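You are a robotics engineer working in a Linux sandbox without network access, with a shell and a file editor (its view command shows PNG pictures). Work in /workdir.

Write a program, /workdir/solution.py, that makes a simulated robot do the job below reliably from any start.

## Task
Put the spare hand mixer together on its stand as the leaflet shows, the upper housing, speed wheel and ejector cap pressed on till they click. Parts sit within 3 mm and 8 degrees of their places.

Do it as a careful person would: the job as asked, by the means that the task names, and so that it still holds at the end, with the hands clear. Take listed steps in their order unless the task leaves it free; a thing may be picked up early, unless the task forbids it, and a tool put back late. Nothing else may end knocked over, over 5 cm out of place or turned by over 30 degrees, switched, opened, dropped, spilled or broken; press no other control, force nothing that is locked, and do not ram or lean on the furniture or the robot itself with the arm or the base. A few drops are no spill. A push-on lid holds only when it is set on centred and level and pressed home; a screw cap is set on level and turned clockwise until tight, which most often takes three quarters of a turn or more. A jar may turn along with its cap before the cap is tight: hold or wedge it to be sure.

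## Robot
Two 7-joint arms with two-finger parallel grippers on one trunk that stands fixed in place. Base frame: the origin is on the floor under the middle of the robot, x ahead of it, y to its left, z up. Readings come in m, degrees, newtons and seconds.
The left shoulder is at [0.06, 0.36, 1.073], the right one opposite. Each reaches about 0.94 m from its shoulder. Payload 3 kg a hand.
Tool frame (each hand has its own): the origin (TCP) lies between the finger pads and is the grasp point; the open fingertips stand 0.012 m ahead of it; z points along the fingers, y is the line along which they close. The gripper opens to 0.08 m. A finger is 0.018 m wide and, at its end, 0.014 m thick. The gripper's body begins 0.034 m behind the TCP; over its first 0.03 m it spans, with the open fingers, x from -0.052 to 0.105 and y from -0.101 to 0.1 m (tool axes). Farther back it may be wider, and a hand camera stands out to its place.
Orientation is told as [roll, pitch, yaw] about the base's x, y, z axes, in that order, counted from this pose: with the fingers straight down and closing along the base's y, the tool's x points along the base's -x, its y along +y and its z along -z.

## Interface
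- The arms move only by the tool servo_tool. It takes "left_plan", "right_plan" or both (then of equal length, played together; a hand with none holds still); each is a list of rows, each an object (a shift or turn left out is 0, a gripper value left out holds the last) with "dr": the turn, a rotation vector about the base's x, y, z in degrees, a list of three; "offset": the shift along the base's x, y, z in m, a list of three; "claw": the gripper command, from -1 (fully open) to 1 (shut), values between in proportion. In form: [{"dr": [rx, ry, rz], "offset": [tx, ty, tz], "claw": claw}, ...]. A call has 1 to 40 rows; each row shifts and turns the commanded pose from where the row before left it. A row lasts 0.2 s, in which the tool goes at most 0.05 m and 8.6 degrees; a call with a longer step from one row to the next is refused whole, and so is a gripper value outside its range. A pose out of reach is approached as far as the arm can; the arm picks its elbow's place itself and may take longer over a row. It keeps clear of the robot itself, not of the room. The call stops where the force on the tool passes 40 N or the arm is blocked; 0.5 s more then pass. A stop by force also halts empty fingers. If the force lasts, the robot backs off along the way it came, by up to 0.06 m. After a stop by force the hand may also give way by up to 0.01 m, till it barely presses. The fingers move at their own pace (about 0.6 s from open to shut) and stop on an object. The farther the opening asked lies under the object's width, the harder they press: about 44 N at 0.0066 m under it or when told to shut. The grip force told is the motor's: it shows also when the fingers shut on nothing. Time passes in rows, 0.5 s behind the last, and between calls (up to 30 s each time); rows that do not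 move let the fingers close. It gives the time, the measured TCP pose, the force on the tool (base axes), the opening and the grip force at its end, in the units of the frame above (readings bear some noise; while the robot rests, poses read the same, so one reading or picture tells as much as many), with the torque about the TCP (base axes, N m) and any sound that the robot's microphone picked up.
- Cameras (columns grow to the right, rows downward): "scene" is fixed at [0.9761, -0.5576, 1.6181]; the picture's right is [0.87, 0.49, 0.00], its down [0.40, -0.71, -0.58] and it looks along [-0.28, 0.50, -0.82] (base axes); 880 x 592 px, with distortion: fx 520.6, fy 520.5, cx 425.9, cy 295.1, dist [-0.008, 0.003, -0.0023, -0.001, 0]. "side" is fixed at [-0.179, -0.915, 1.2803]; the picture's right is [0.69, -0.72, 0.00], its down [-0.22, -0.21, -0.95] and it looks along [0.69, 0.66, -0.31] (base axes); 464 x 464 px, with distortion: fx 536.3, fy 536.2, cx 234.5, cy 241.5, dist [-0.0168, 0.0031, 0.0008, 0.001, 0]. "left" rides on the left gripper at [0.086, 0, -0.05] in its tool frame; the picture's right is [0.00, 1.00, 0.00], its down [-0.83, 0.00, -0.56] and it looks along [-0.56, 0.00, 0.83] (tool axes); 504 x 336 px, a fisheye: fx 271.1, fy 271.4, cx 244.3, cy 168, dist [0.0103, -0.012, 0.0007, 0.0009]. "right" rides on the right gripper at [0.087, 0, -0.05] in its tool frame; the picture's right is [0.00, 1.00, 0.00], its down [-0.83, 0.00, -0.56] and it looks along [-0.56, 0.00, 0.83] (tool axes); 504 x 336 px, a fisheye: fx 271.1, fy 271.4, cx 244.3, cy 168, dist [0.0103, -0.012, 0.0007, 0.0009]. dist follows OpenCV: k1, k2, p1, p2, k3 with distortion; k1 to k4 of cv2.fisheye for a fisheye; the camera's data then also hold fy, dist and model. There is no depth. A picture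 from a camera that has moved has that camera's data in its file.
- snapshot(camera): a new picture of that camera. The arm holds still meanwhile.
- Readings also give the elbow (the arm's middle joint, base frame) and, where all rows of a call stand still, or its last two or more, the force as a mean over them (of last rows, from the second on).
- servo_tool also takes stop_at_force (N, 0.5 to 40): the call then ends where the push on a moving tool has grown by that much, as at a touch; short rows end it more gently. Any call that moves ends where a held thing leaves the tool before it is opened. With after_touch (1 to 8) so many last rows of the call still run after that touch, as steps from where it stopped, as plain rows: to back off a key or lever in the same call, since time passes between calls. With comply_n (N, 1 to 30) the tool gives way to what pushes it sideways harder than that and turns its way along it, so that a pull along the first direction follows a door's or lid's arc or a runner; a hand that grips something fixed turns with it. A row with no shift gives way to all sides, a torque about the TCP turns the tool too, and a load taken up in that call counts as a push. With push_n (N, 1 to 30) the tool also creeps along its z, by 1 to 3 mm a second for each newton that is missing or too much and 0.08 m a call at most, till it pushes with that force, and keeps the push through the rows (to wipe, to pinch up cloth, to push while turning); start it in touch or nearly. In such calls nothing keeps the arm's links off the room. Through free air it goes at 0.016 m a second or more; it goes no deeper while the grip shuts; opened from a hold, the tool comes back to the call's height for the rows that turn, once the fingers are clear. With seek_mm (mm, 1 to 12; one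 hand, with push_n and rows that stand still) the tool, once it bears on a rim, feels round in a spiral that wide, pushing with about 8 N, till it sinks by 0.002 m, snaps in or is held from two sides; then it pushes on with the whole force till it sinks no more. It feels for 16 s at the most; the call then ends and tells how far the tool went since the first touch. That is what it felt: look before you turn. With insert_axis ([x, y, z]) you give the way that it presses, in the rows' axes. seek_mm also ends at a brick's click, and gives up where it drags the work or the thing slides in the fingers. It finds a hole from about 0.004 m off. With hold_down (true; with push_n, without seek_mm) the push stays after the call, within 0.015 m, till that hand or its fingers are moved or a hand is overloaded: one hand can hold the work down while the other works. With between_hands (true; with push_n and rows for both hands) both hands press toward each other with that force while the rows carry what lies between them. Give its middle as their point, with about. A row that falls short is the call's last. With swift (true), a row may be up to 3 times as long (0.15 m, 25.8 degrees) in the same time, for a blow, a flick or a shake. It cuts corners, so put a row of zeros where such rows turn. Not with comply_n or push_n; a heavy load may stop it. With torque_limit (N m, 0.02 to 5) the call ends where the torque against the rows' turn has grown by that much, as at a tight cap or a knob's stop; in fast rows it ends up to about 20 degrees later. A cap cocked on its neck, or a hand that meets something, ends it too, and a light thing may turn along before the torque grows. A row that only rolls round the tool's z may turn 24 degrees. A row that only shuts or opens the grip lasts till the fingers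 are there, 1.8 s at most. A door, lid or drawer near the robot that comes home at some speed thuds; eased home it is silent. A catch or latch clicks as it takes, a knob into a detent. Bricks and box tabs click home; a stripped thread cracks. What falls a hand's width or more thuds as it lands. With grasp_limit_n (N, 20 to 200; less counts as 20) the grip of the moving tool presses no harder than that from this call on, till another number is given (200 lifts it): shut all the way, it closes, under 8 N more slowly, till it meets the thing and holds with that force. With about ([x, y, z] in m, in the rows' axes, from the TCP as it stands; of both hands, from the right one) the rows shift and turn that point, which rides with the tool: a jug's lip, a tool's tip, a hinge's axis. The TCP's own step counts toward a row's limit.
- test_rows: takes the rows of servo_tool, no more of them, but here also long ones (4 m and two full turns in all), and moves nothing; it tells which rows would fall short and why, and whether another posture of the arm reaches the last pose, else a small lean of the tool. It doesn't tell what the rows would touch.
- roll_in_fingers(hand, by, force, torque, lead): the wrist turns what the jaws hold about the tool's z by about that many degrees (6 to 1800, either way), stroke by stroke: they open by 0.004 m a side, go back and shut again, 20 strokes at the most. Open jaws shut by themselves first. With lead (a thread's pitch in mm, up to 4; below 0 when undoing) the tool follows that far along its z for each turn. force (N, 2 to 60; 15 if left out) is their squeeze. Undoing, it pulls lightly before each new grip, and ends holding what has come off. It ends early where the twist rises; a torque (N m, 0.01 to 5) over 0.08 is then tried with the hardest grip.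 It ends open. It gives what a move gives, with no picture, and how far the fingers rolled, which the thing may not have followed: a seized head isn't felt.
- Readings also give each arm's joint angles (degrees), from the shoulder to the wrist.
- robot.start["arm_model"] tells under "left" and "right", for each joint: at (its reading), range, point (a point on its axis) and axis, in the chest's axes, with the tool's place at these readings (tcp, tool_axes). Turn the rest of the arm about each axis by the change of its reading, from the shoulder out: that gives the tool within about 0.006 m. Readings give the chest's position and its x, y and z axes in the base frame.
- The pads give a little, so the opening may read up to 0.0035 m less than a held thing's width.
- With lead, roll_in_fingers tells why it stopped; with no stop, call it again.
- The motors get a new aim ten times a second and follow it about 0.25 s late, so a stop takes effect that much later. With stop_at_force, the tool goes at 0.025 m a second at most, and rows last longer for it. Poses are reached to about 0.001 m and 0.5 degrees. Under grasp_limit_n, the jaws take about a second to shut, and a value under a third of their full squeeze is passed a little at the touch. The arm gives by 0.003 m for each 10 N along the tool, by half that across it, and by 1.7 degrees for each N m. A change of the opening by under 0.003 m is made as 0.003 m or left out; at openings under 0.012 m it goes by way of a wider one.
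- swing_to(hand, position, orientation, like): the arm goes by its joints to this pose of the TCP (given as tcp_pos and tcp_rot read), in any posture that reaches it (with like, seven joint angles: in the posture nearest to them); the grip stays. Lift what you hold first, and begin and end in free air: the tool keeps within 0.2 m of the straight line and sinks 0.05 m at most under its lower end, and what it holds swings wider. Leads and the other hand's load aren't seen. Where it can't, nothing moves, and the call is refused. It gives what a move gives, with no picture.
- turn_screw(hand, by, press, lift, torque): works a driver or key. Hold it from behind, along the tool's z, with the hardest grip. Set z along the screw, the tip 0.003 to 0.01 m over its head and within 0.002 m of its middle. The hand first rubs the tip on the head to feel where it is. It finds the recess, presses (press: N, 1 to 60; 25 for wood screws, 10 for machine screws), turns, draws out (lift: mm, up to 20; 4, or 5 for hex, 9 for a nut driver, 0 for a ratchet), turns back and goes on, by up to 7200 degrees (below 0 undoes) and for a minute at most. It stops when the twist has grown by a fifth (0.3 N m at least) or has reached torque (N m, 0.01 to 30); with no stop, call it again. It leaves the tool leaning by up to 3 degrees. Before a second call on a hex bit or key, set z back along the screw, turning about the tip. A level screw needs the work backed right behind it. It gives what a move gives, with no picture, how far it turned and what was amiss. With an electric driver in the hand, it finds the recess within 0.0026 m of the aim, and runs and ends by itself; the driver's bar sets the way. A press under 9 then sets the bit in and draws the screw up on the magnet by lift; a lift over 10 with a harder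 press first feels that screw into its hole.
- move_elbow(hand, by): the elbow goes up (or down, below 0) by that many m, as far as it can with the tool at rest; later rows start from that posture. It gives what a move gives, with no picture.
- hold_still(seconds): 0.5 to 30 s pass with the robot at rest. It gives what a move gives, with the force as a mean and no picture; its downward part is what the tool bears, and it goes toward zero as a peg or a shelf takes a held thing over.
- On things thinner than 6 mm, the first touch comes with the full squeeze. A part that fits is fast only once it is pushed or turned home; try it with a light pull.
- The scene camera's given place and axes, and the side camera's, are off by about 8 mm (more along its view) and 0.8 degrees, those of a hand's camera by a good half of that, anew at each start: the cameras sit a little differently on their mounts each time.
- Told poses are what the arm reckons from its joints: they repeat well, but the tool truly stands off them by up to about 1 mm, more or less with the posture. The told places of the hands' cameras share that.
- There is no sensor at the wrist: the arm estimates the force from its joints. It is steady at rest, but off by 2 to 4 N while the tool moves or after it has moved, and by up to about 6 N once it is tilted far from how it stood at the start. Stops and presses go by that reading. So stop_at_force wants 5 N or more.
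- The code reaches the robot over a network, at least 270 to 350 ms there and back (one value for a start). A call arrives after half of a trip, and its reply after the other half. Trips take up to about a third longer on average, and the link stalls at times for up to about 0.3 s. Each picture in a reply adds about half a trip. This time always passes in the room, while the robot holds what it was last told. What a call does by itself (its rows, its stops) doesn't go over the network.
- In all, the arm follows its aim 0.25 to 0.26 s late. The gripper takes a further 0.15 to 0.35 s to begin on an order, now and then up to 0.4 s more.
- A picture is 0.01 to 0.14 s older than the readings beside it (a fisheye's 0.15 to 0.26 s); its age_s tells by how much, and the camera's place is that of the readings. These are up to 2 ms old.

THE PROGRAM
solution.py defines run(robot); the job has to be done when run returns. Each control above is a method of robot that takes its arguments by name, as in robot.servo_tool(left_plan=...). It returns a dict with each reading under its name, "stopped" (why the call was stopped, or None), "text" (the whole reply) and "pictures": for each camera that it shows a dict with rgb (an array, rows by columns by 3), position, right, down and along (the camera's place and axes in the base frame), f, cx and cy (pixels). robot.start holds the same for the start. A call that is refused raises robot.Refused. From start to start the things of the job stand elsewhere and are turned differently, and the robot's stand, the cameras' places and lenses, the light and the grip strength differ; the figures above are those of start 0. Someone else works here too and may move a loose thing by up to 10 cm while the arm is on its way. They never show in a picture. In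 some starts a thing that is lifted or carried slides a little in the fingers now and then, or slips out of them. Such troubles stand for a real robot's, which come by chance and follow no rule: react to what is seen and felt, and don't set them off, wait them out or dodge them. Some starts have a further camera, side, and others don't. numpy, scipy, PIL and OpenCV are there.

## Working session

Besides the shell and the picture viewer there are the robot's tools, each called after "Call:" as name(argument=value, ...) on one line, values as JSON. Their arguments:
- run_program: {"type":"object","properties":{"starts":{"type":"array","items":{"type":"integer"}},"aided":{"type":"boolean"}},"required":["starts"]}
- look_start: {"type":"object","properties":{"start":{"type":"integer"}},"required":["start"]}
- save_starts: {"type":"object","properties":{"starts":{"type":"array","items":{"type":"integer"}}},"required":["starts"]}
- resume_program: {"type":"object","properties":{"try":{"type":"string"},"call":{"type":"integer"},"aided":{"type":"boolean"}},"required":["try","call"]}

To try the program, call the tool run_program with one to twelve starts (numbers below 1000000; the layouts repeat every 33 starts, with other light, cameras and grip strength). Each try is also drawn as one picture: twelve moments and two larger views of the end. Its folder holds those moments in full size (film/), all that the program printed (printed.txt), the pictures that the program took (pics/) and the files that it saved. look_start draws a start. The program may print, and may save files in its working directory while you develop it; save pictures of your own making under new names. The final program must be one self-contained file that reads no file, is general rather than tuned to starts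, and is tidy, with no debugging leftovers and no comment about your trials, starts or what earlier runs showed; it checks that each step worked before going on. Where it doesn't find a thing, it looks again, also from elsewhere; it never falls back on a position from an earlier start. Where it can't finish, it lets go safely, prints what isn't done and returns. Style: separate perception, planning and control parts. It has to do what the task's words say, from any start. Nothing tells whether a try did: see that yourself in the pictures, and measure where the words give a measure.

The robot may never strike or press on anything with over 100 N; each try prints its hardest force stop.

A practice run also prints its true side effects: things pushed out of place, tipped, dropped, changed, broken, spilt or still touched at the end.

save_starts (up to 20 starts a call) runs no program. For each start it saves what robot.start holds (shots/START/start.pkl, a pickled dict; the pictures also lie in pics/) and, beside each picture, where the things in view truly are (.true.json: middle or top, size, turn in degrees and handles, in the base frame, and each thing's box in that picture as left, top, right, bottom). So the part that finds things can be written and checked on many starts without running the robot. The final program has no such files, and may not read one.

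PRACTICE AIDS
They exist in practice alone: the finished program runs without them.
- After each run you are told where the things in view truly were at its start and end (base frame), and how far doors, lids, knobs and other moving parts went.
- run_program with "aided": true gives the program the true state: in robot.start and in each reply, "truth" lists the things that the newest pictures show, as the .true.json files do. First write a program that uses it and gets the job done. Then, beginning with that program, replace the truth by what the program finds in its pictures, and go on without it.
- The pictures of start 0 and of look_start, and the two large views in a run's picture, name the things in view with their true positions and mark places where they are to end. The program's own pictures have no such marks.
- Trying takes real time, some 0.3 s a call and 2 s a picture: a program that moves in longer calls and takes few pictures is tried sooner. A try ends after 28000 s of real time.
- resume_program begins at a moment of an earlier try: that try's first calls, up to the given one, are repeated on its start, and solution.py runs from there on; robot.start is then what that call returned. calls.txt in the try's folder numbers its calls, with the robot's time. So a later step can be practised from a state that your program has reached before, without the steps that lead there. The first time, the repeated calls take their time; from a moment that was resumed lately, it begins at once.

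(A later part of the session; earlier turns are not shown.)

```bash
cd /workdir; for s in 11 441; do echo "--- $s"; sed -n '/== beater/,$p' runs/038_start$s/trace.txt | grep -avE "^ \[|down|nudged|pinched|taker|confirm" | cut -c1-165 | head -75; done
```

```text
--- 11
[49] == beater 152.10
[51] parent [0.59] err[0.3 0.2 0.2] yaw-0 lean0/0
[51] plan left 3.11 (45, 0.0, 'pass', 15.0) [ 0.8  0.  -0.6] [[  0.8   0.   -0.6]
[54] pre [0.67] err[ 1.3  0.1 -0. ] yaw0 lean1/2 [ -1.2   0.1   0.1   0.1  -0.4 -10.8]
[56] at part 0.40 [-0.4  0.2  0.1 -0.2  0.1 -0. ]
[57] gripped 43.90 45 [-0.2 -0.   0.3 -0.  -0.1  0. ]
    TEST DROP beater call 0 row 0 of 4
    [58] STOP (test) the held thing left the tool
Setback: the beater has slipped in the fingers.
[59] == beater 192.40
[61]   in hand 0.13 [ 0.   0.   0.  -0.1 -0.  -0.4] err[33.   1.5 14.6] yaw15 lean82/65
[62]   touched -3.82
[71] traces [644.8 170.6] [[608.  174.6 758. ]
[77] retrieve [608.  174.6 758. ] 0.57 err[ 0.6 -0.7  0.7] yaw1 lean82/81
[80] parent [0.61] err[0.2 0.3 0.3] yaw-0 lean0/0
[80] plan left 6.00 (33, 6.0, 'pass', 15.0) [-0.2 -0.1 -1. ] [[  0.7   0.7  -0.3]
[83] not there [0.22] err[-51.4 -13.7  -0.3] yaw1 lean82/82
Setback: the beater is not where it was.
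[83] == beater 301.40
[89] retrieve [601.6 171.3 752.7] 0.58 err[ 0.4 -1.7 -0.3] yaw2 lean82/82
[92] parent [0.6] err[0.4 0.2 0.2] yaw-0 lean0/0
[92] plan left 6.00 (33, 6.0, 'pass', 15.0) [-0.2 -0.1 -1. ] [[  0.7   0.7  -0.3]
[95] pre [0.51] err[ 0.6 -2.4 -0.4] yaw1 lean82/82 [ 0.1 -0.3 -0.  -0.8 -0.2 -0.4]
[97] at part -0.01 [ 0.2  0.3 -0.1 -0.   0.3  0.1]
[98] gripped 31.60 33 [ 0.2 -0.   0.3  0.  -0.3  0. ]
[99]   taken 0.45 [ 0.1  0.4  0.4 -0.6 -0.1 -0.1] err[ 0.5 -1.4  0.2] yaw17 lean82/82
[103]   in hand 0.45 [-0.6 -0.3  1.   0.2 -2.  -0.7] err[-2.3 -0.7  1.4] yaw0 lean2/2
[110] at part 0.02 [-0.6  0.1  0.4  0.2 -0.1 -0.1]
[111] gripped 4.50 6 [-0.7  0.   0.1  0.   0.3  0. ]
[118]   in hand 0.53 [ 0.7 -0.  -0.4  0.   0.3  0.1] err[0.4 0.1 1.1] yaw-0 lean0/1
[127]   leans 0.70 [-0.9 -2.4] err[0.7 0.4 0.3] yaw0 lean3/3
[134]   leans 0.66 [ 0.1 -0.3] err[ 0.7 -0.1  0.3] yaw-1 lean0/0
[134] == beater 478.30
[134] plan left 1.82 (45, 0.128, 'pass', 15.0) [ 0.4 -0.7 -0.5] [[  0.8   0.   -0.5]
[137] pre [0.7] err[ 0.2 -1.2  0.1] yaw-0 lean2/2 [-10.4   0.4   0.2  -0.8   1.2 -39.1]
[137] plan left 0.15 (45, 0.128, 'pass', 15.0) [ 0.6 -0.1 -0.8] [[  0.7   0.   -0.7]
[139] pre [0.76] err[ 0.2 -0.3  0.1] yaw-1 lean1/2 [ 0.4  1.5 -0.   0.5 -0.4 -0.3]
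[141] at part 0.52 [-0.3 -0.5  0.4  0.1  0.  -0.1]
[142] gripped 44.10 45 [ 0.2  0.   0.6 -0.  -0.  -0. ]
    TEST DROP beater call 0 row 0 of 4
    [143] STOP (test) the held thing left the tool
Setback: the beater has slipped in the fingers.
[144] == beater 522.40
    [145] STOP stopped in row 9 (left hand): the held thing left the tool; the commanded pose is now the measured one
Setback: the beater has slipped out.
[146] == beater 526.90
[150] retrieve [895.9 165.9 818.9] 0.40 err[ 2.9 -1.4 -3. ] yaw-16 lean9/0
[157] traces [832.4 167.4] [[695.4 -14.6 770. ]
[164] retrieve [695.4 -14.6 770. ] 0.37 err[-12.6 -40.3 -34.4] yaw-6 lean51/0
[172] retrieve [872.4 264.4 758. ] 0.29 err[ 56.5  62.1 -34.8] yaw-45 lean56/0
[179] retrieve [722.4 -11.6 890. ] 0.37 err[-89.8 170.3 -44.8] yaw-15 lean82/0
[184] traces [931.2  45. ] [[842.2 151.  821. ]
[191] retrieve [842.2 151.  821. ] 0.65 err[-0.4 -0.2  0.5] yaw-0 lean0/0
[191] plan left 0.13 (45, 0.128, 'pass', 15.0) [ 0.5 -0.5 -0.7] [[  0.7   0.   -0.7]
[194] pre [0.75] err[ 0.2 -0.5  0.4] yaw-0 lean1/0 [ 1.  -0.5 -0.2 -0.2 -0.4  0. ]
[196] at part -0.44 [ 0.1 -0.7 -0.1  0.1 -0.1  0.3]
[197] gripped 43.90 45 [ 0.2  0.  -0.4  0.   0.2  0. ]
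[198]   taken 0.64 [ 0.2 -0.   0.1  0.   0.2 -0.3] err[ 0.8 -0.9  0.5] yaw-0 lean1/0
[201]   in hand 0.71 [ 0.4  0.   0.  -0.1  0.3 -0. ] err[-0.4 -0.7  0.7] yaw-0 lean0/1
[208] at part 0.08 [ 0.4 -0.1 -0.1  0.1  0.  -0. ]
[209] gripped 4.60 6 [ 0.1 -0.   0.4  0.   0.2  0. ]
[215]   in hand 0.56 [ 0.1 -0.   0.7  0.   0.4  0.5] err[-0.6 -0.1  0.5] yaw1 lean0/1
[224]   leans 0.68 [-2.6  0.3] err[0.8 0.9 0.2] yaw0 lean3/3
[231]   leans 0.73 [-3.   0.8] err[0.3 0.4 0.1] yaw-1 lean3/3
[238]   leans 0.69 [-2.3  1.9] err[0.2 0.7 0.2] yaw-3 lean3/3
[245]   leans 0.67 [-0.1 -0.1] err[0.8 0.2 0.2] yaw1 lean0/0
[248] parent [0.52] err[ 1.5 -0.   0.3] yaw-1 lean0/0
Done: the mixer is assembled.
--- 441
[52] == beater 158.50
[54] parent [0.62] err[ 0.4 -0.4  0.3] yaw-0 lean0/0
[54] plan left 0.80 (45, 0.0, 'pass', 15.0) [ 0.8  0.1 -0.6] [[  0.8   0.   -0.6]
[57] pre [0.79] err[ 0.5  0.4 -0.2] yaw-1 lean1/2 [-3.1  1.3 -0.1 -0.   0.8  0.5]
[60] at part 0.51 [-0.8  0.5 -0.1  0.1 -0.1  0.1]
[61] gripped 44.10 45 [-0.5 -0.   0.6  0.   0.1  0. ]
    TEST DROP beater call 0 row 0 of 4
    [62] STOP (test) the held thing left the tool
Setback: the beater has slipped in the fingers.
[63] == beater 199.80
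[65]   in hand 0.42 [-0.1  0.1 -0.2 -0.1 -0.3  0.2] err[29.2 17.7 -1.6] yaw1 lean82/77
[66]   touched -4.28
[75] traces [645.8 120.6] [[620.  106.6 758. ]
[81] retrieve [620.  106.6 758. ] 0.67 err[ 1.2  0.9 -0.8] yaw-1 lean79/78
[84] parent [0.63] err[ 0.4 -0.5  0.3] yaw-0 lean0/0
[84] plan left 0.00 (45, 0.0, 'pass', 15.0) [-0.4 -0.2 -0.9] [[  0.8   0.   -0.6]
[87] pre [0.52] err[-1.3  2.7 -0.4] yaw-1 lean79/78 [-2.8  2.4  0.   0.7  0.1 -0.5]
[90] at part -0.89 [-0.6 -0.3 -0.6 -0.2  0.  -0.1]
[91] gripped 43.70 45 [ 0.1 -0.  -0.7  0.   0.1 -0. ]
[92]   taken 0.40 [ 0.6 -0.1  0.5 -0.1  1.4  0.2] err[-0.9  1.9 -0.9] yaw1 lean77/78
[95]   in hand 0.34 [0.7 1.4 2.7 1.3 0.7 0.7] err[-0.4 -0.5  2.1] yaw1 lean2/3
[101] at part -0.39 [-0.6  0.5  0.2  0.1 -0.1 -0.1]
[102] gripped 4.60 6 [ 0.  -0.  -0.8  0.  -0.2 -0. ]
[108]   in hand 0.53 [ 1.2 -0.1 -0.3  0.   0.6 -0.2] err[ 0.5 -1.4  0.1] yaw-0 lean1/1
[122]   leans 0.68 [-0.1  0.3] err[ 0.4 -0.1  0.3] yaw0 lean0/0
[122] == beater 404.10
[122] plan left 0.16 (45, 0.128, 'pass', 15.0) [ 0.7  0.1 -0.7] [[  0.7   0.   -0.7]
[125] pre [0.8] err[ 1.   1.1 -0.1] yaw-1 lean0/2 [-0.7  1.2 -0.   0.3 -0.6 -0.9]
[127] at part 0.09 [0.3 0.  0.4 0.3 0.  0.2]
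[128] gripped 44.10 45 [ 0.6  0.   0.3  0.   0.  -0. ]
    TEST DROP beater call 0 row 0 of 4
    [129] STOP (test) the held thing left the tool
Setback: the beater has slipped in the fingers.
[130] == beater 441.00
[133]   in hand 0.18 [ 0.1 -0.1 -0.8  0.   0.  -0.1] err[26.1 27.1  8.5] yaw8 lean82/87
[136]   touched 1.98
[145] traces [645.5 120.4] [[599.  100.4 758. ]
[151] retrieve [599.  100.4 758. ] 0.64 err[ 2.2 -0.3 -0.4] yaw17 lean82/82
[151] plan left 6.00 (33, 6.0, 'pass', 15.0) [-0.1 -0.2 -1. ] [[  0.7   0.7  -0.3]
[153] pre [0.49] err[ 3.2 -1.3 -1.1] yaw16 lean83/82 [ 0.9 -1.1 -0.  -1.2 -0.6 -0.2]
[156] at part -0.68 [ 0.2 -0.2 -0.7  0.1  0.1  0.1]
[157] gripped 31.50 33 [ 0.1  0.  -0.5  0.  -0.   0. ]
[158]   taken 0.42 [-0.2  0.3  0.7  0.7 -1.2 -0.6] err[ 2.3 -0.7  0.5] yaw16 lean84/82
[162]   in hand 0.46 [ 0.2  0.   0.9 -0.1 -0.9  1.2] err[-2.1  0.6  1.4] yaw0 lean1/3
[168] at part -0.19 [-0.3  0.2  0.2 -0.3 -0.  -0.3]
[169] gripped 4.60 6 [-0.  -0.  -0.6  0.   0.2  0. ]
[176]   in hand 0.51 [ 1.2 -0.1 -0.5  0.1  0.4 -0.6] err[ 0.7 -0.6 -0.7] yaw-1 lean0/1
[184]   leans 0.67 [0.1 0.5] err[0.2 0.3 0.2] yaw-1 lean1/0
[187] parent [0.51] err[ 0.9 -0.1  0.3] yaw-0 lean0/0
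Done: the mixer is assembled.
```

View /workdir/runs/038_start11/film.png

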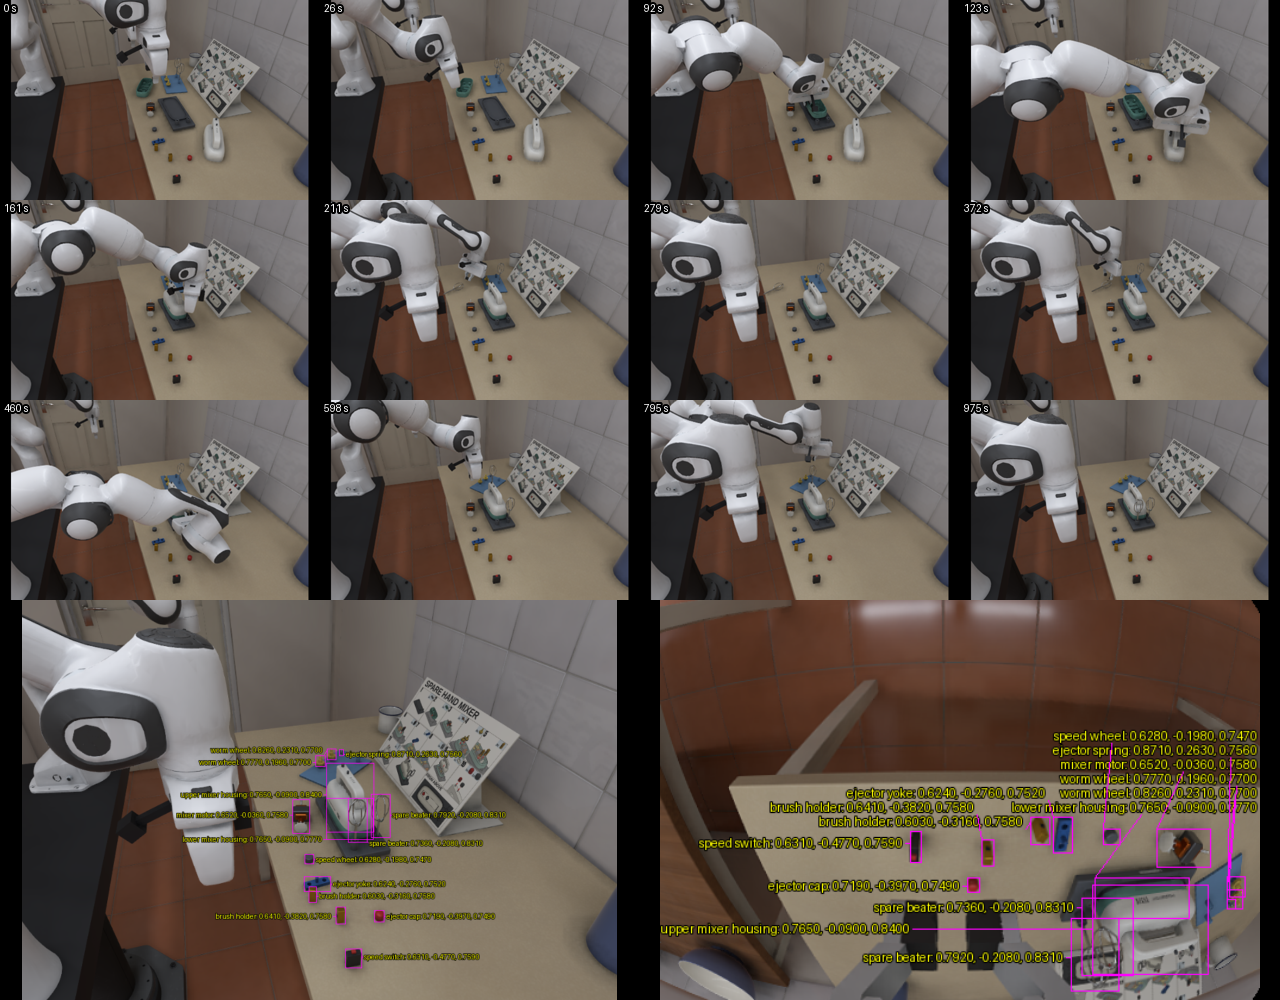

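```bash
cd /workdir; for s in 443 3; do echo "--- $s"; sed -n '/== beater/,$p' runs/038_start$s/trace.txt | grep -avE "^ \[|taker|at part|plan|parent|==" | cut -c1-165 | head -75; done; sed -n '/    def follow/,/    def lift/p' src/i_control.py | grep -v DEV
```

```text
--- 443
[56] pre [0.8] err[ 1.2 -0.3  0.2] yaw-0 lean1/2 [ 3.   1.7  0.3  0.7 -1.5  0. ]
[59] gripped 44.10 45 [ 0.1  0.   0.4 -0.  -0.1 -0. ]
    TEST DROP beater call 0 row 1 of 4
    [60] STOP (test) the held thing left the tool
Setback: the beater has slipped out.
[65] retrieve [887.7 181.4 818.9] 0.58 err[-0.5 -1.2  0.8] yaw0 lean2/2
[71] pre [0.82] err[-0.3 -0.6  0.7] yaw-0 lean2/2 [ 0.6  0.8 -0.2  0.1 -0.3 -0.5]
[74] gripped 44.10 45 [ 0.  -0.   0.5 -0.   0.2 -0. ]
[75]   taken 0.76 [-0.4  0.1  0.1  0.   0.2 -0.1] err[ 0.3 -0.6  0.7] yaw-0 lean2/2
[79]   in hand 0.68 [ 0.5 -0.1 -0.2 -0.   0.2  0.2] err[-0.4 -1.   0.5] yaw-1 lean0/1
[85] gripped 4.70 6 [ 0.4  0.  -0.2 -0.  -0.1  0. ]
[92]   in hand 0.53 [0.8 0.1 0.7 0.1 0.2 0.4] err[-0.3 -0.8  1. ] yaw-1 lean0/0
[98] down [0. 0.] 0.97 [ 0.2  0.1  1.  -0.   0.   0.1] [-1.8, -1.0, 0.5]
[102]   leans 0.72 [0.  0.3] err[ 1.  -0.6  0.2] yaw-1 lean0/0
[102]   confirm beater 0.73 [ 0.9  0.5 -0.9 -0.2 -0.2  1. ] err[ 1.  -1.5 -1. ] yaw-0 lean0/0
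[105] pre [0.81] err[1.5 0.  0.2] yaw1 lean1/2 [-0.6  0.5  0.3  0.3 -0.7  3.3]
[108] gripped 44.10 45 [ 0.2 -0.  -1.   0.   0.4 -0. ]
    TEST DROP beater call 0 row 1 of 4
    [109] STOP (test) the held thing left the tool
Setback: the beater has slipped out.
[117] retrieve [873.5 260.1 818.9] 0.55 err[-0.2 -0.4  1. ] yaw0 lean2/2
[119] pre [0.8] err[-0.5 -0.7  1. ] yaw-0 lean3/2 [-1.8 -0.6  0.  -0.3  1.3 -0.7]
[123] gripped 44.10 45 [-0.1 -0.   1.   0.  -0.2 -0. ]
[124]   taken 0.72 [-0.2  0.  -0.1  0.   0.2 -0. ] err[-0.2 -0.3  0.9] yaw-0 lean3/2
[127]   in hand 0.70 [ 0.7 -0.  -0.1  0.   1.7  0.1] err[-0.9 -1.   0.3] yaw-1 lean2/1
[134] gripped 4.60 6 [-0.2  0.   0.2 -0.   0.5  0. ]
[140]   in hand 0.43 [ 0.6 -0.   0.2 -0.   0.1 -0.1] err[ 0.1 -1.2 -1.5] yaw-3 lean0/0
[144] down [0. 0.] -0.80 [ 0.3  0.1 -0.8  0.  -0.1  0.2] [-3.6, -1.6, 4.8]
[148]   leans 0.63 [ 0.2 -0.1] err[ 0.6 -0.6  0.2] yaw-2 lean0/0
[148]   confirm beater 0.64 [ 0.3  0.3 -1.2 -0.3  0.3  1. ] err[ 0.9 -1.3 -1.3] yaw-1 lean0/0
[151]   confirm beater 0.76 [ 0.8 -0.1 -0.5  0.5 -0.3  0.4] err[ 0.9 -0.8 -0.5] yaw-2 lean1/0
Done: the mixer is assembled.
--- 3
[87] pre [0.71] err[ 0.1  1.1 -0.3] yaw-0 lean3/2 [-4.3  3.7 -0.1  1.5  2.2 -0.5]
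[90] gripped 44.00 45 [-0.4 -0.  -0.5  0.   0.3 -0. ]
    TEST DROP beater call 0 row 1 of 4
    [91] STOP (test) the held thing left the tool
Setback: the beater has slipped out.
[99] retrieve [840.9 281.4 818.9] 0.45 err[ 0.1  0.1 -1. ] yaw-0 lean3/3
[105] pre [0.79] err[ 1.2  0.1 -0.8] yaw-0 lean1/3 [ 3.4 -0.7  0.1 -0.5 -1.9 -0. ]
[109] gripped 43.70 45 [ 0.6 -0.  -0.3 -0.  -0.2  0. ]
[110]   taken 0.74 [ 0.1 -0.1  0.6 -0.2  1.  -0. ] err[ 1.7  0.3 -0.2] yaw-0 lean1/3
[113]   in hand 0.56 [ 1.1 -0.   0.2  0.2 -1.   0.5] err[0.2 0.5 0.4] yaw0 lean1/2
[121] gripped 4.50 6 [-0.7 -0.   0.   0.  -0.2  0. ]
[127]   in hand 0.55 [ 2.5  0.2  1.   0.3 -1.8  0.6] err[-0.6  0.9 -0.9] yaw1 lean2/2
[131] down [0. 0.] -0.91 [-0.1  1.5 -0.9  0.1 -0.1 -0. ] [0.5, 4.6, 0.4]
[135]   leans 0.68 [0.2 0.3] err[ 0.2 -0.6  0.3] yaw0 lean0/0
[135]   confirm beater 0.62 [-1.1 -2.9 -1.4 -0.6 -0.   2.2] err[-2.7 -0.1 -1.6] yaw1 lean1/0
[138] pre [0.7] err[-0.1  0.4 -0.5] yaw0 lean2/2 [ -8.7   0.4  -0.4  -1.1   1.8 -52.8]
[140] pre [0.77] err[ 0.6  0.5 -0.6] yaw-0 lean1/2 [ 2.6  0.3 -0.1  0.1 -1.5 -0.5]
[144] gripped 44.00 45 [ 0.1 -0.  -0.2 -0.  -0.1 -0. ]
    TEST DROP beater call 0 row 1 of 4
    [145] STOP (test) the held thing left the tool
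Setback: the beater has slipped out.
[153] retrieve [856.5 202.9 818.9] 0.50 err[ 0.2  0.2 -0.7] yaw0 lean2/2
[155] pre [0.77] err[ 0.4  0.5 -0.7] yaw-0 lean1/2 [ 1.7  0.7  0.   0.3 -1.2 -0.4]
[158] gripped 44.00 45 [ 0.7 -0.   0.2  0.   0.3  0. ]
[159]   taken 0.64 [-0.7 -0.1  0.4  0.3  0.3 -0.1] err[ 1.2  1.  -0.2] yaw-0 lean1/2
[162]   in hand 0.59 [ 1.3  0.1  0.4  0.  -0.2  0.5] err[-0.1 -0.1 -0. ] yaw0 lean1/2
[168] gripped 4.50 6 [-0.4 -0.  -0.2 -0.  -0.2  0. ]
[174]   in hand 0.56 [ 2.  -0.1  1.2  0.2  0.8 -0.4] err[-0.4  1.1 -1.4] yaw1 lean1/1
[181] down [0. 0.] -0.82 [-0.1  1.7 -0.8  0.3 -0.4 -0. ] [-1.5, 3.9, 1.2]
[185]   leans 0.68 [-1.4  1.4] err[-2.2  0.4 -0.8] yaw-0 lean2/0
[189]   pinched 4.50 [-0.4  0.2  0.7  0.1 -0.2 -0.1]
[190]   nudged [ 1.2 -1.2  0.6  1.3  1.4  0.3] [-0.3  0.4  0.1  0.1 -0.1  0.2] [-0.5, 1.5, -1.0]
[193]   leans 0.66 [-1.6  2. ] err[-2.7  2.2 -0.9] yaw-0 lean3/0
[196]   pinched 4.50 [ 0.3 -0.1  0.7  0.   0.1 -0.4]
[197]   nudged [ 1.6 -1.8  0.7  2.1  1.5 -1.8] [-0.3  0.2  0.  -0.  -0.2  0.1] [-0.8, 2.1, -0.5]
[200]   leans 0.66 [-2.   4.2] err[-3.2  0.8 -0.8] yaw0 lean5/3
[203]   pinched 4.50 [-0.1 -0.1  0.6 -0.1  0.4  0.2]
[204]   nudged [-0.5 -2.6 -0.2  2.9 -0.1  1.6] [ 0.2  0.3  0.6  0.2 -0.2 -0. ] [0.4, 0.4, 0.2]
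[207]   leans 0.76 [-2.4  0.2] err[-0.  -0.9 -0. ] yaw0 lean2/3
[212]   pinched 4.50 [-0.2  0.7  1.1  0.2  0.1  0. ]
[213]   nudged [ 1.7 -0.4 -0.2  0.2  2.5  1.1] [ 0.3  0.3  1.2  0.2 -0.2  0.4] [-3.0, 1.2, 4.2]
[216]   leans 0.74 [-0.2  2.7] err[-0.3  0.2 -0.1] yaw1 lean3/2
[219]   pinched 4.50 [ 0.  -0.3 -0.1  0.2  0.2  0. ]
[220]   nudged [ 1.1 -3.5  0.6  3.9  1.6  1.5] [ 0.1  0.8 -0.2 -0.1  0.  -0.3] [-1.0, 1.8, -3.3]
[223]   leans 0.66 [-1.5  4.7] err[-2.9  1.5 -1. ] yaw0 lean5/3
[223]   confirm beater 0.59 [-0.4 -2.6  0.6 -0.4 -1.  -0.4] err[-2.6 -2.8  0.4] yaw1 lean1/3
[226]   confirm beater 0.63 [-1.6 -2.1  0.4 -0.4 -0.   1.9] err[ 0.2 -1.8  0.3] yaw3 lean0/3
Done: the mixer is assembled.
    def follow(self, poses, pace=40.0, opening=None, rest=0, **options):
        """Moves through the poses by at most pace mm a row, from where the tool is; tells why it stopped."""
        rows = []
        for start, end in zip([self.pose, *poses], poses):
            step = difference(end, start)
            count = int(max(np.linalg.norm(step[:3]) / pace, np.linalg.norm(step[3:]) / 7.5)) + 1
            rows += [{"offset": list(step[:3] / count / 1000), "dr": list(step[3:] / count)} for _ in range(count)]
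        rows += [self.STILL] * rest
        if opening is not None:
            rows[0]["claw"] = 1 - opening / 40
        for first in range(0, len(rows), 40):
            stopped = self.servo(rows[first:first + 40], **options)
            if stopped:
                return stopped
        return None

    def set_opening(self, opening):
        self.servo([{"claw": 1 - opening / 40}])

    def travel(self, goal, opening=None, hands=()):
        """Goes to a pose in free air, over whatever stands in between, and comes to rest."""
        boxes = hand_boxes(max(self.opening, opening or 0))
        if self.load:
            boxes = np.concatenate([boxes, load_box(self.load.kind, self.load.pose)])
        for _ in range(2):
            if np.linalg.norm(difference(goal, self.pose)[[0, 1, 3, 4, 5]]) < 15:
                poses = [goal]
            else:
                far = np.linalg.norm((goal - self.pose)[:2, 3]) > 80 and not self.load
                floor = self.bench.level + (115 if far else 20)
                poses = self.planner.route(self.joints, self.pose, goal, boxes, floor, hands)
            stopped = self.follow(poses, 35, opening, rest=3)
            if stopped:
                break
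            if np.linalg.norm(difference(goal, self.pose)) < 4:
                return
        self.planner.failures.append(goal)
        raise Setback(f"the {self.hand} hand did not get to where it was sent ({stopped or 'out of reach'})")

    def settle(self, goal, pace=10.0):
        """Goes straight to a pose close by, to within the arm's fineness."""
        for _ in range(3):
            if self.follow([goal], pace, rest=2):
                raise Setback(f"the {self.hand} hand met something")
            if np.linalg.norm(difference(goal, self.pose)) < 0.8:
                break

    def feel(self, goal, pace=2.0, expected=np.inf):
        """Goes slowly toward a pose until it touches, and tells how far it has left to go.

        The force reading is rough, so a touch that comes sooner than expected has to come twice.
        """
        way, short = unit(goal[:3, 3] - self.pose[:3, 3]), np.inf
        for _ in range(3):
            self.follow([shift(*way * (way @ (goal - self.pose)[:3, 3])) @ self.pose], pace, rest=1,
                        stop_at_force=self.TOUCH)
            before, short = short, way @ (goal - self.pose)[:3, 3]
            if short < expected or short > before - 1.5:
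                break
            self.follow([shift(*-3 * way) @ self.pose], rest=1)
        return short

    def lift(self, height, pace=12.0):
```

```bash
cd /workdir && ls && wc -l src/*.py && cat fin mk
```

```text
__pycache__
cal.py
cap.py
chain.py
cs.py
dev.py
e29.py
e30.py
e31.py
e32.py
e33.py
e34.py
e35.py
e36.py
e37.py
e38.py
ed.py
er.py
ev.py
exp
fin
kin.py
lint.py
m9.pkl
mk
mkcases.py
mount15l.pkl
mount15r.pkl
mounts.pkl
old
oracle.py
p1.py
p2.py
pics
q1.py
r1.py
r2.py
replay.py
runs
s1.py
sb.sh
shots
solution.py
springs.py
src
start0
states
t1.py
t2.py
t3.py
t4.py
t5.py
t6.py
t7.py
t8.py
t9.py
tools_v.py
tr.sh
trace.txt
u1.py
u2.py
u3.py
u4.py
u5.py
u6.py
u7.py
u8.py
u9.py
v1.py
v2.py
v3.py
v4.py
v5.py
v6.py
v7.py
v8.py
view
w1.py
w10.py
w2.py
w3.py
w4.py
w5.py
w6.py
w7.py
w8.py
w9.py
x1.py
x10.py
x2.py
x3.py
x4.py
x5.py
x6.py
x7.py
x8.py
x9.py
xlib.py
y1.py
y2.py
y3.py
y4.py
z1.py
z10.py
z11.py
z12.py
z2.py
z3.py
z3b.py
z4.py
z5.py
z6.py
z7.py
z8.py
z9.py
    99 src/a_geometry.py
   166 src/b_mesh.py
   227 src/c_shapes.py
   173 src/d_view.py
   137 src/e_fit.py
   204 src/f_find.py
   245 src/g_bench.py
   572 src/h_plan.py
   209 src/i_control.py
   381 src/j_job.py
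  2413 total
#!/bin/bash
cd /workdir; cat src/*.py | grep -v '# DEV$' > ${1:-solution.py}; python -m py_compile ${1:-solution.py}
#!/bin/bash
cd /workdir; (cat src/*.py exp/tail.py exp/cases.py; echo "hook_cases(open('cases.pkl','wb'))"; echo "OPT=dict($1)") > solution.py; python -m py_compile solution.py
```

```bash
cd /workdir && cat src/j_job.py
```

```text
class Job:
    """Takes the steps of the leaflet in turn, and checks each."""

    PATIENCE = 1600.0   # the seconds that one step may take
    ROUND = 100.0       # the least that one try at it counts for
    PROBES = 14         # the most spots that are tried for a part's seat
    NUDGES = 5          # the most times that a leaning beater is stood up

    def __init__(self, robot):
        self.link, self.bench = Link(robot), Bench()
        self.arms = {hand: Arm(self.link, hand, self.bench) for hand in ("left", "right")}
        self.left, self.right = self.arms.values()
        self.seated = {}        # the part of each step that is done

    def other(self, arm):
        return self.right if arm is self.left else self.left

    def steps_left(self):
        return [step for step in STEPS if step not in self.seated]

    def strategy(self, step):
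        return Strategy(self.bench, {hand: arm.planner for hand, arm in self.arms.items()}, step)

    # ---- Looking ----

    def overview(self, offset):
        """Pictures of the whole table for each hand, from the vantage points shifted by the offset."""
        views = {}
        for hand, places in VANTAGE_POINTS.items():
            arm, views[hand] = self.arms[hand], []
            for x, y, height, tilt in places:
                arm.travel(shift(*offset) @ pointing(x, y, self.bench.level + height, 0, tilt), opening=10)
                views[hand].append(arm.look())
            if arm is self.left:
                arm.park()
        return views

    def survey(self):
        """Finds everything on the table, and the cameras' true places on the hands."""
        bench, pictures = self.bench, self.link.robot.start["pictures"]
        first = [View(pictures[hand], arm.camera, self.link.tools, arm.opening) for hand, arm in self.arms.items()]
        for view in first:
            view.learn_table()
            find_mount(view)
        for offset in ((0, 0, 0), (30, 50, 40), (30, -50, 40)):
            views = self.overview(offset)
            if bench.anchor(first + views["left"] + views["right"], {STAND: views["right"][1:], BOARD: views["left"]}):
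                break
        else:
            raise Failure("the stand or the drying board is not to be seen")
        trace("level", bench.level, [arm.camera.pose[:3, 3] for arm in self.arms.values()])  # DEV
        bench.discover(views["right"] + views["left"], LEAFLET)
        trace("leaflet", bench.dbg)  # DEV
        for kind in sorted((step.kind for step in STEPS), key=lambda kind: -kind.shape.radius):
            near = bench.all(BOARD)[0].centre() if kind in BOARD_WARE else bench.all(STAND)[0].centre() - [100, 100, 0]
            if not bench.discover(views["left" if kind in (LOWER, *BOARD_WARE) else "right"], kind):
                trace("NOT FOUND", kind.name, bench.dbg)  # DEV
                if not bench.discover(self.look_round(near, 220, 2), kind):
                    bench.missing.append(Body(kind, shift(*near)))

    def look_round(self, target, far, count=3):
        """Pictures of a place from several sides, with the hand that is nearer to it."""
        arm, views = self.left if target[1] > 40 else self.right, []
        self.other(arm).park()
        for _ in range(count):
            tool = arm.planner.viewpoint(target, far, [view.tools[arm.hand] for view in views])
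            if tool is not None:
                arm.travel(tool, 10)
                views.append(arm.look())
        return views

    def suspects(self, part, seats):
        """The spots at which a missing part may be: where it was, then what shows farther and farther off."""
        last = part.centre()
        for seat in sorted(seats, key=lambda seat: distance(seat, part.pose)):
            if np.linalg.norm((seat - part.pose)[:2, 3]) < (90 if part.kind is BEATER else 30):
                yield apply(seat, part.kind.shape.middle)
        if self.bench.bears(part):
            yield last
        places = product(np.linspace(*WORK_AREA[:, 0], 5)[1::2], np.linspace(*WORK_AREA[:, 1], 9)[1::2])
        for place in [last[:2], *sorted(map(np.array, places), key=lambda place: np.linalg.norm(place - last[:2]))]:
            views = self.look_round(np.r_[place, self.bench.level], 280)
            if len(views) > 1:
                spots = self.bench.traces(views, part.kind, place, 200)
                trace("traces", place, np.array(spots[:4]))  # DEV
                yield from spots[:3]

    def search(self, part):
        """Finds a missing part, however it lies; if it sits in its place, its step is done."""
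        kind, bench, tried, finds = part.kind, self.bench, [], []
        steps = [step for step in self.steps_left() if step.kind is kind and bench.all(step.parent)]
        seats = [bench.goal(step) for step in steps]
        if kind is BEATER:
            seats += [shift(*spot) @ turn(z=heading(part.pose)) for spot in bench.free_sockets()]
        for spot in self.suspects(part, seats):
            if all(np.linalg.norm(spot - other) > 0.4 * kind.shape.radius for other in tried):
                tried.append(spot)
                views = self.look_round(spot, 150 + min(1.2 * kind.shape.radius, 120))
                near = [pose for pose in (part.pose, *seats)
                        if np.linalg.norm(apply(pose, kind.shape.middle) - spot) < kind.shape.radius]
                value, body = bench.retrieve(views, kind, spot, near) if views else (0.0, None)
                trace("retrieve", spot, value, body)  # DEV
                if value > kind.sure - 0.1:
                    finds.append((value * bench.trust(body), body, views))
                    if finds[-1][0] >= kind.sure:
                        break
        if not finds:
            raise Failure(f"the {kind.name} is not to be found")
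        _, body, views = max(finds, key=worth)
        bench.regain(part, body)
        for step in steps:
            parent = bench.all(step.parent)[0]
            if distance(body.pose, bench.goal(step)) < 12 and (self.link.clicked or not step.clicks):
                fit([(view, parent) for view in views], [parent.believe(SETTLED)], bench.bodies, (3, 2))
                if step.holds(inverse(parent.placed()) @ body.pose):
                    self.note_seated(step, body)

    def inspect(self, step):
        """Looks at the mixer, corrects the pose of the step's parent, and tells whether all is still in place."""
        parent, target = self.bench.all(step.parent)[0], self.bench.goal(step)[:3, 3]
        for view in self.look_round(target, 170, 1):
            self.bench.refit(view, parent, SETTLED)
            trace("parent", self.bench.dbg, parent)  # DEV
            for done, part in list(self.seated.items()):
                shows = Edges(view, part, self.bench.bodies).in_sight > 0.3
                if shows and done in self.seated and done.kind is not LOWER and not done.clicks:
                    self.confirm(view, done, Bench.DOUBTFUL)
        return not self.bench.missing

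    def confirm(self, view, step, sure):
        """Checks a seated part in a picture; if it does not show in its place, it counts as missing."""
        part = self.seated[step]
        value = self.bench.refit(view, part, SEATED)
        trace("  confirm", step.kind.name, value, difference(part.pose, step.seat), part)  # DEV
        if value > sure and step.holds(part.pose):
            part.pose = part.resting_pose()
            return
        for done, other in list(self.seated.items()):
            if part in (other, other.carrier):
                del self.seated[done]
                self.bench.lose(other)

    def note_seated(self, step, part):
        parent = self.bench.all(step.parent)[0]
        part.pose, part.carrier = inverse(parent.placed()) @ part.placed(), parent
        self.seated[step] = part.stand_at(step.seat[2, 3])
        self.link.clicked = False

    # ---- Handling ----

    def fetch(self, step):
        """Goes to a loose part, looks at it closely, and takes it."""
        strategy = self.strategy(step)
        parts = self.bench.loose(step.kind)
        in_the_way = [part for part in parts if np.linalg.norm((part.placed() - self.bench.goal(step))[:2, 3]) < 60]
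        options = [(part, *strategy.taking(part)) for part in in_the_way or parts]
        part, hand, choice = min(options, key=lambda option: option[2].cost - 50 * option[0].strayed)
        arm = self.arms[hand]
        try:
            for _ in range(3):
                if choice.cost == np.inf:
                    self.shove(part, strategy)
                    raise Setback(f"no hand could take the {step.kind.name} where it was")
                trace("plan", hand, choice.cost, choice.grasp[1:], choice.tool[:3, 2], choice.grasp.pose[:3, 2:].T)  # DEV
                self.other(arm).park()
                arm.travel(choice.tool @ shift(z=-Planner.HOVER), choice.grasp.approach_opening)
                believed = part.pose
                if not self.bench.refind(arm.look(), part):
                    trace("not there", self.bench.dbg, part)  # DEV
                    raise Setback(f"the {step.kind.name} is not where it was")
                trace("pre", self.bench.dbg, part, difference(part.pose, believed))  # DEV
                far, angle = step.kind.offset(part.pose, believed)
                if far < 7 and angle < 14:
                    break
                hand, choice = strategy.taking(part)
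                arm = self.arms[hand]
            else:
                raise Setback(f"the {step.kind.name} does not show clearly")
            arm.take(part, choice.grasp, part.pose @ inverse(believed) @ choice.tool)
        except Setback:
            self.bench.lose(part)
            raise
        self.bench.finds.clear()
        if step.kind is not SPRING and (step.kind is not BEATER or part.strayed):
            spread = TUMBLED if arm.grasp.use == TO_FREE else SNATCHED if lean(believed) > 3 else GRIPPED
            self.bench.refit_held(arm.look(), part, spread)
            trace("  taken", *self.bench.dbg, part)  # DEV
        arm.lift(45 if step.kind is BEATER else 25)
        return arm

    def shove(self, part, strategy):
        """Pushes a part that no hand can take a little way over the table, if there is a way to."""
        hand, shove = strategy.shoving(part)
        trace("shove", hand, shove and (shove.cost, shove.start[:3, 2:].T, shove.end[:3, 3]))  # DEV
        if shove:
            arm = self.arms[hand]
            self.other(arm).park()
            arm.travel(shove.start @ shift(z=-Planner.HOVER), opening=0)
            if arm.feel(shove.start, 4, 2.5) < 2.5:
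                arm.feel(shove.end, 4)
                part.pose = shove.outcome
                trace("  shoved", part, difference(arm.pose, shove.end))  # DEV
            arm.back_away()

    def put_down(self, arm, outlook=lambda ghost: 0.0):
        """Sets the held part down on a free spot of the table."""
        part, bench = arm.load, self.bench
        choice = arm.planner.put_down(part, arm.grasp, arm.pose, outlook)
        if choice.cost == np.inf:
            raise Failure(f"there is no room to put the {part.kind.name} down")
        goal = choice.tool @ part.pose  # DEV
        trace("put down", choice.cost, choice.fall, goal[:3, 3], lean(goal), choice.tool[:3, 2])  # DEV
        self.other(arm).park()
        arm.travel(shift(z=30) @ choice.tool)
        bench.refit_held(arm.look(), part, SAGGED)
        trace("  in hand", *bench.dbg, part)  # DEV
        arm.feel(shift(z=-choice.fall - 6) @ choice.tool, expected=choice.fall + 9)
        trace("  touched", (arm.pose - choice.tool)[2, 3])  # DEV
        arm.follow([shift(z=0.5) @ arm.pose])
        arm.release()
        bench.lose(part)

    def hand_over(self, giver, step):
        """Holds the beater out for the other hand, which takes it by its stem."""
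        taker, part, bench, strategy = self.other(giver), giver.load, self.bench, self.strategy(step)
        offer = strategy.meeting(giver.hand, taker.hand, part, giver.grasp.release_opening)
        if offer is None:
            raise Setback("the beater cannot be passed on as it is held")
        giver.travel(offer)
        bench.refit_held(giver.look(), part, (1, 0.5, 3, 2, 2, 2))
        trace("  in hand", *bench.dbg, part)  # DEV
        seen = Body(part.kind, part.placed(self.link.tools))
        hands = [hand_body(giver.pose, giver.grasp.release_opening)]
        choice = taker.planner.take(seen, GRASPS[part.kind], strategy.sequels[taker.hand], hands)
        if choice.cost == np.inf:
            raise Setback("the other hand cannot take the beater")
        trace("  taker", choice.cost, choice.tool[:3, 2], offer[:3, 2])  # DEV
        taker.travel(choice.tool @ shift(z=-110), 30, hands)
        taker.settle(choice.tool @ shift(z=-Planner.HOVER), 15)
        believed = seen.pose
        bench.refit(taker.look(), seen, (2, 2, 2, 1, 1, 2))
        trace("  taker sees", bench.dbg, difference(seen.pose, believed), seen)  # DEV
        part.pose = inverse(giver.pose) @ seen.pose
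        try:
            giver.check_load()
            taker.take(part, choice.grasp, seen.pose @ inverse(believed) @ choice.tool)
        except Setback:
            taker.back_away(70)
            raise
        giver.load = None
        giver.set_opening(giver.grasp.approach_opening)
        giver.back_away(70)
        giver.park()
        taker.check_load()
        return taker

    def seat(self, arm, step):
        """Brings the held part over its place, looks, and sets it in."""
        part, bench, parent = arm.load, self.bench, self.bench.all(step.parent)[0]
        choice = arm.planner.leave(step, unflipped(step.kind, arm.pose, arm.planner.leavings(step, [arm.grasp])))
        if choice.cost == np.inf:
            raise Setback(f"the {part.kind.name} cannot be set in as it is held")
        spin = inverse(bench.goal(step)) @ choice.tool @ inverse(arm.grasp.pose)
        over = shift(z=step.entry + (40 if step.kind is UPPER else 15)) @ bench.goal(step) @ spin @ inverse(part.pose)
        if step.kind is BEATER:
            arm.travel(shift(z=15) @ over @ shift(z=-70))
            arm.settle(over, 20)
        else:
            arm.travel(over)
        view = arm.look()
        rolls = range(-16, 17, 2) if step.kind is BEATER else [0]       # a round stem rolls between the pads
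        bench.refit_held(view, part, SWUNG if step.kind in (UPPER, BEATER) else SAGGED, rolls)
        trace("  in hand", *bench.dbg, part)  # DEV
        if step.kind not in (UPPER, BEATER):
            bench.refit(view, parent, SETTLED)
            trace("parent", bench.dbg, parent)  # DEV
        self.insert(arm, step, bench.goal(step) @ spin @ inverse(part.pose))
        arm.release()
        part.pose = bench.goal(step) @ spin
        self.note_seated(step, part)
        view = self.straighten(arm, part, step.seat @ spin) if step.kind is BEATER else arm.look()
        if step.kind not in (UPPER, BEATER):
            bench.refit(view, parent, SETTLED)
        if step.clicks:
            bench.refit(view, part, SETTLED)
            trace("  clicked", bench.dbg, part)  # DEV
        else:
            self.confirm(view, step, 0.3)

    def straighten(self, arm, beater, seat):
        """Stands a beater up on its foot if it has come to lean in its socket, and gives the last view of it."""
        for tries_left in range(self.NUDGES, -1, -1):
            view = arm.look()
            self.bench.leans(view, beater, seat)  # DEV
            trace("  leans", *self.bench.dbg, beater)  # DEV
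            if not tries_left or not self.bench.leans(view, beater, seat):
                return view
            arm.nudge(beater.placed() @ arm.grasp.pose, beater.carrier.placed() @ seat @ arm.grasp.pose)

    def insert(self, arm, step, target):
        """Lowers the part by feel, tries the likeliest spot beside where it stays high, and presses catches home."""
        clear, deep = step.entry + 3, min(step.fall + 2, step.entry - 1.5) if step.fall else 3.5
        arm.settle(shift(z=arm.pose[2, 3] - target[2, 3]) @ target)
        if arm.feel(shift(z=clear) @ target, 3, 2) > 2:
            arm.lift(20)
            raise Setback(f"the {step.kind.name} meets something over its place")
        aside, probes, presses = np.zeros(2), [], 0
        while len(probes) < self.PROBES and presses < 3:
            arm.settle(shift(*aside, clear) @ target)
            height = arm.feel(shift(*aside, -2.5) @ target) - 2.5
            trace("down", aside, height, difference(arm.pose, target), arm.link.reading[arm.hand + "_contact_force"])  # DEV
            if height < deep and not step.clicks:
                arm.follow([shift(z=0.7) @ arm.pose])
                return
            if height < deep and not self.link.clicked:
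                arm.press(28)
                presses += 1
                trace("pressed", self.link.clicked, difference(arm.pose, target))  # DEV
            if step.clicks and self.link.clicked:
                return
            probes.append([*(arm.pose - target)[:2, 3] / 2 + aside / 2, height])
            arm.follow([shift(z=clear - height) @ arm.pose])
            aside = next_probe(probes)
        arm.lift(30)
        raise Setback(f"the {step.kind.name} does not go home")

    # ---- The whole job ----

    def advance(self, step):
        """One round for a step: from empty hands and known places, it takes the part and does with it what it can."""
        for arm in self.arms.values():
            arm.check_load()
            if arm.load:
                self.put_down(arm, self.strategy(step).outlook)
        while self.bench.missing:
            self.search(self.bench.missing[0])
        if step in self.seated or (step.kind is UPPER or step is STEPS[-2]) and not self.inspect(step):
            return
        arm = self.fetch(step)
        if arm.grasp.use == TO_PASS:
            arm = self.hand_over(arm, step)
        if arm.grasp.use == TO_SEAT:
            self.seat(arm, step)

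    def assemble(self):
        self.survey()
        spent = dict.fromkeys(STEPS, 0.0)
        while self.steps_left() or not self.inspect(STEPS[-1]):
            step, begun = self.steps_left()[0], self.link.reading["clock"]
            trace("==", step.kind.name, self.link.reading["clock"])  # DEV
            if spent[step] >= self.PATIENCE:
                raise Failure(f"the {step.kind.name} could not be put in place")
            try:
                self.advance(step)
            except Setback as setback:
                print(f"Setback: {setback}.")
            spent[step] += max(self.ROUND, self.link.reading["clock"] - begun)

    def clear_away(self):
        """Puts down what is still held, and takes both hands away."""
        for arm in sorted(self.arms.values(), key=lambda arm: arm.load is None):
            try:
                if arm.load:
                    self.put_down(arm)
                arm.park()
            except (Setback, Failure) as trouble:
                print(f"While clearing away: {trouble}.")


def run(robot):
    job = Job(robot)
    try:
        job.assemble()
    except Exception as trouble:
        print(f"Stopped: {trouble}.")
        print(__import__("traceback").format_exc()[-900:] if not isinstance(trouble, (Setback, Failure)) else "")  # DEV
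    job.clear_away()
    left = [step.kind.name for step in job.steps_left()]
    print(f"Not done: {', '.join(left)}." if left else "Done: the mixer is assembled.")
```

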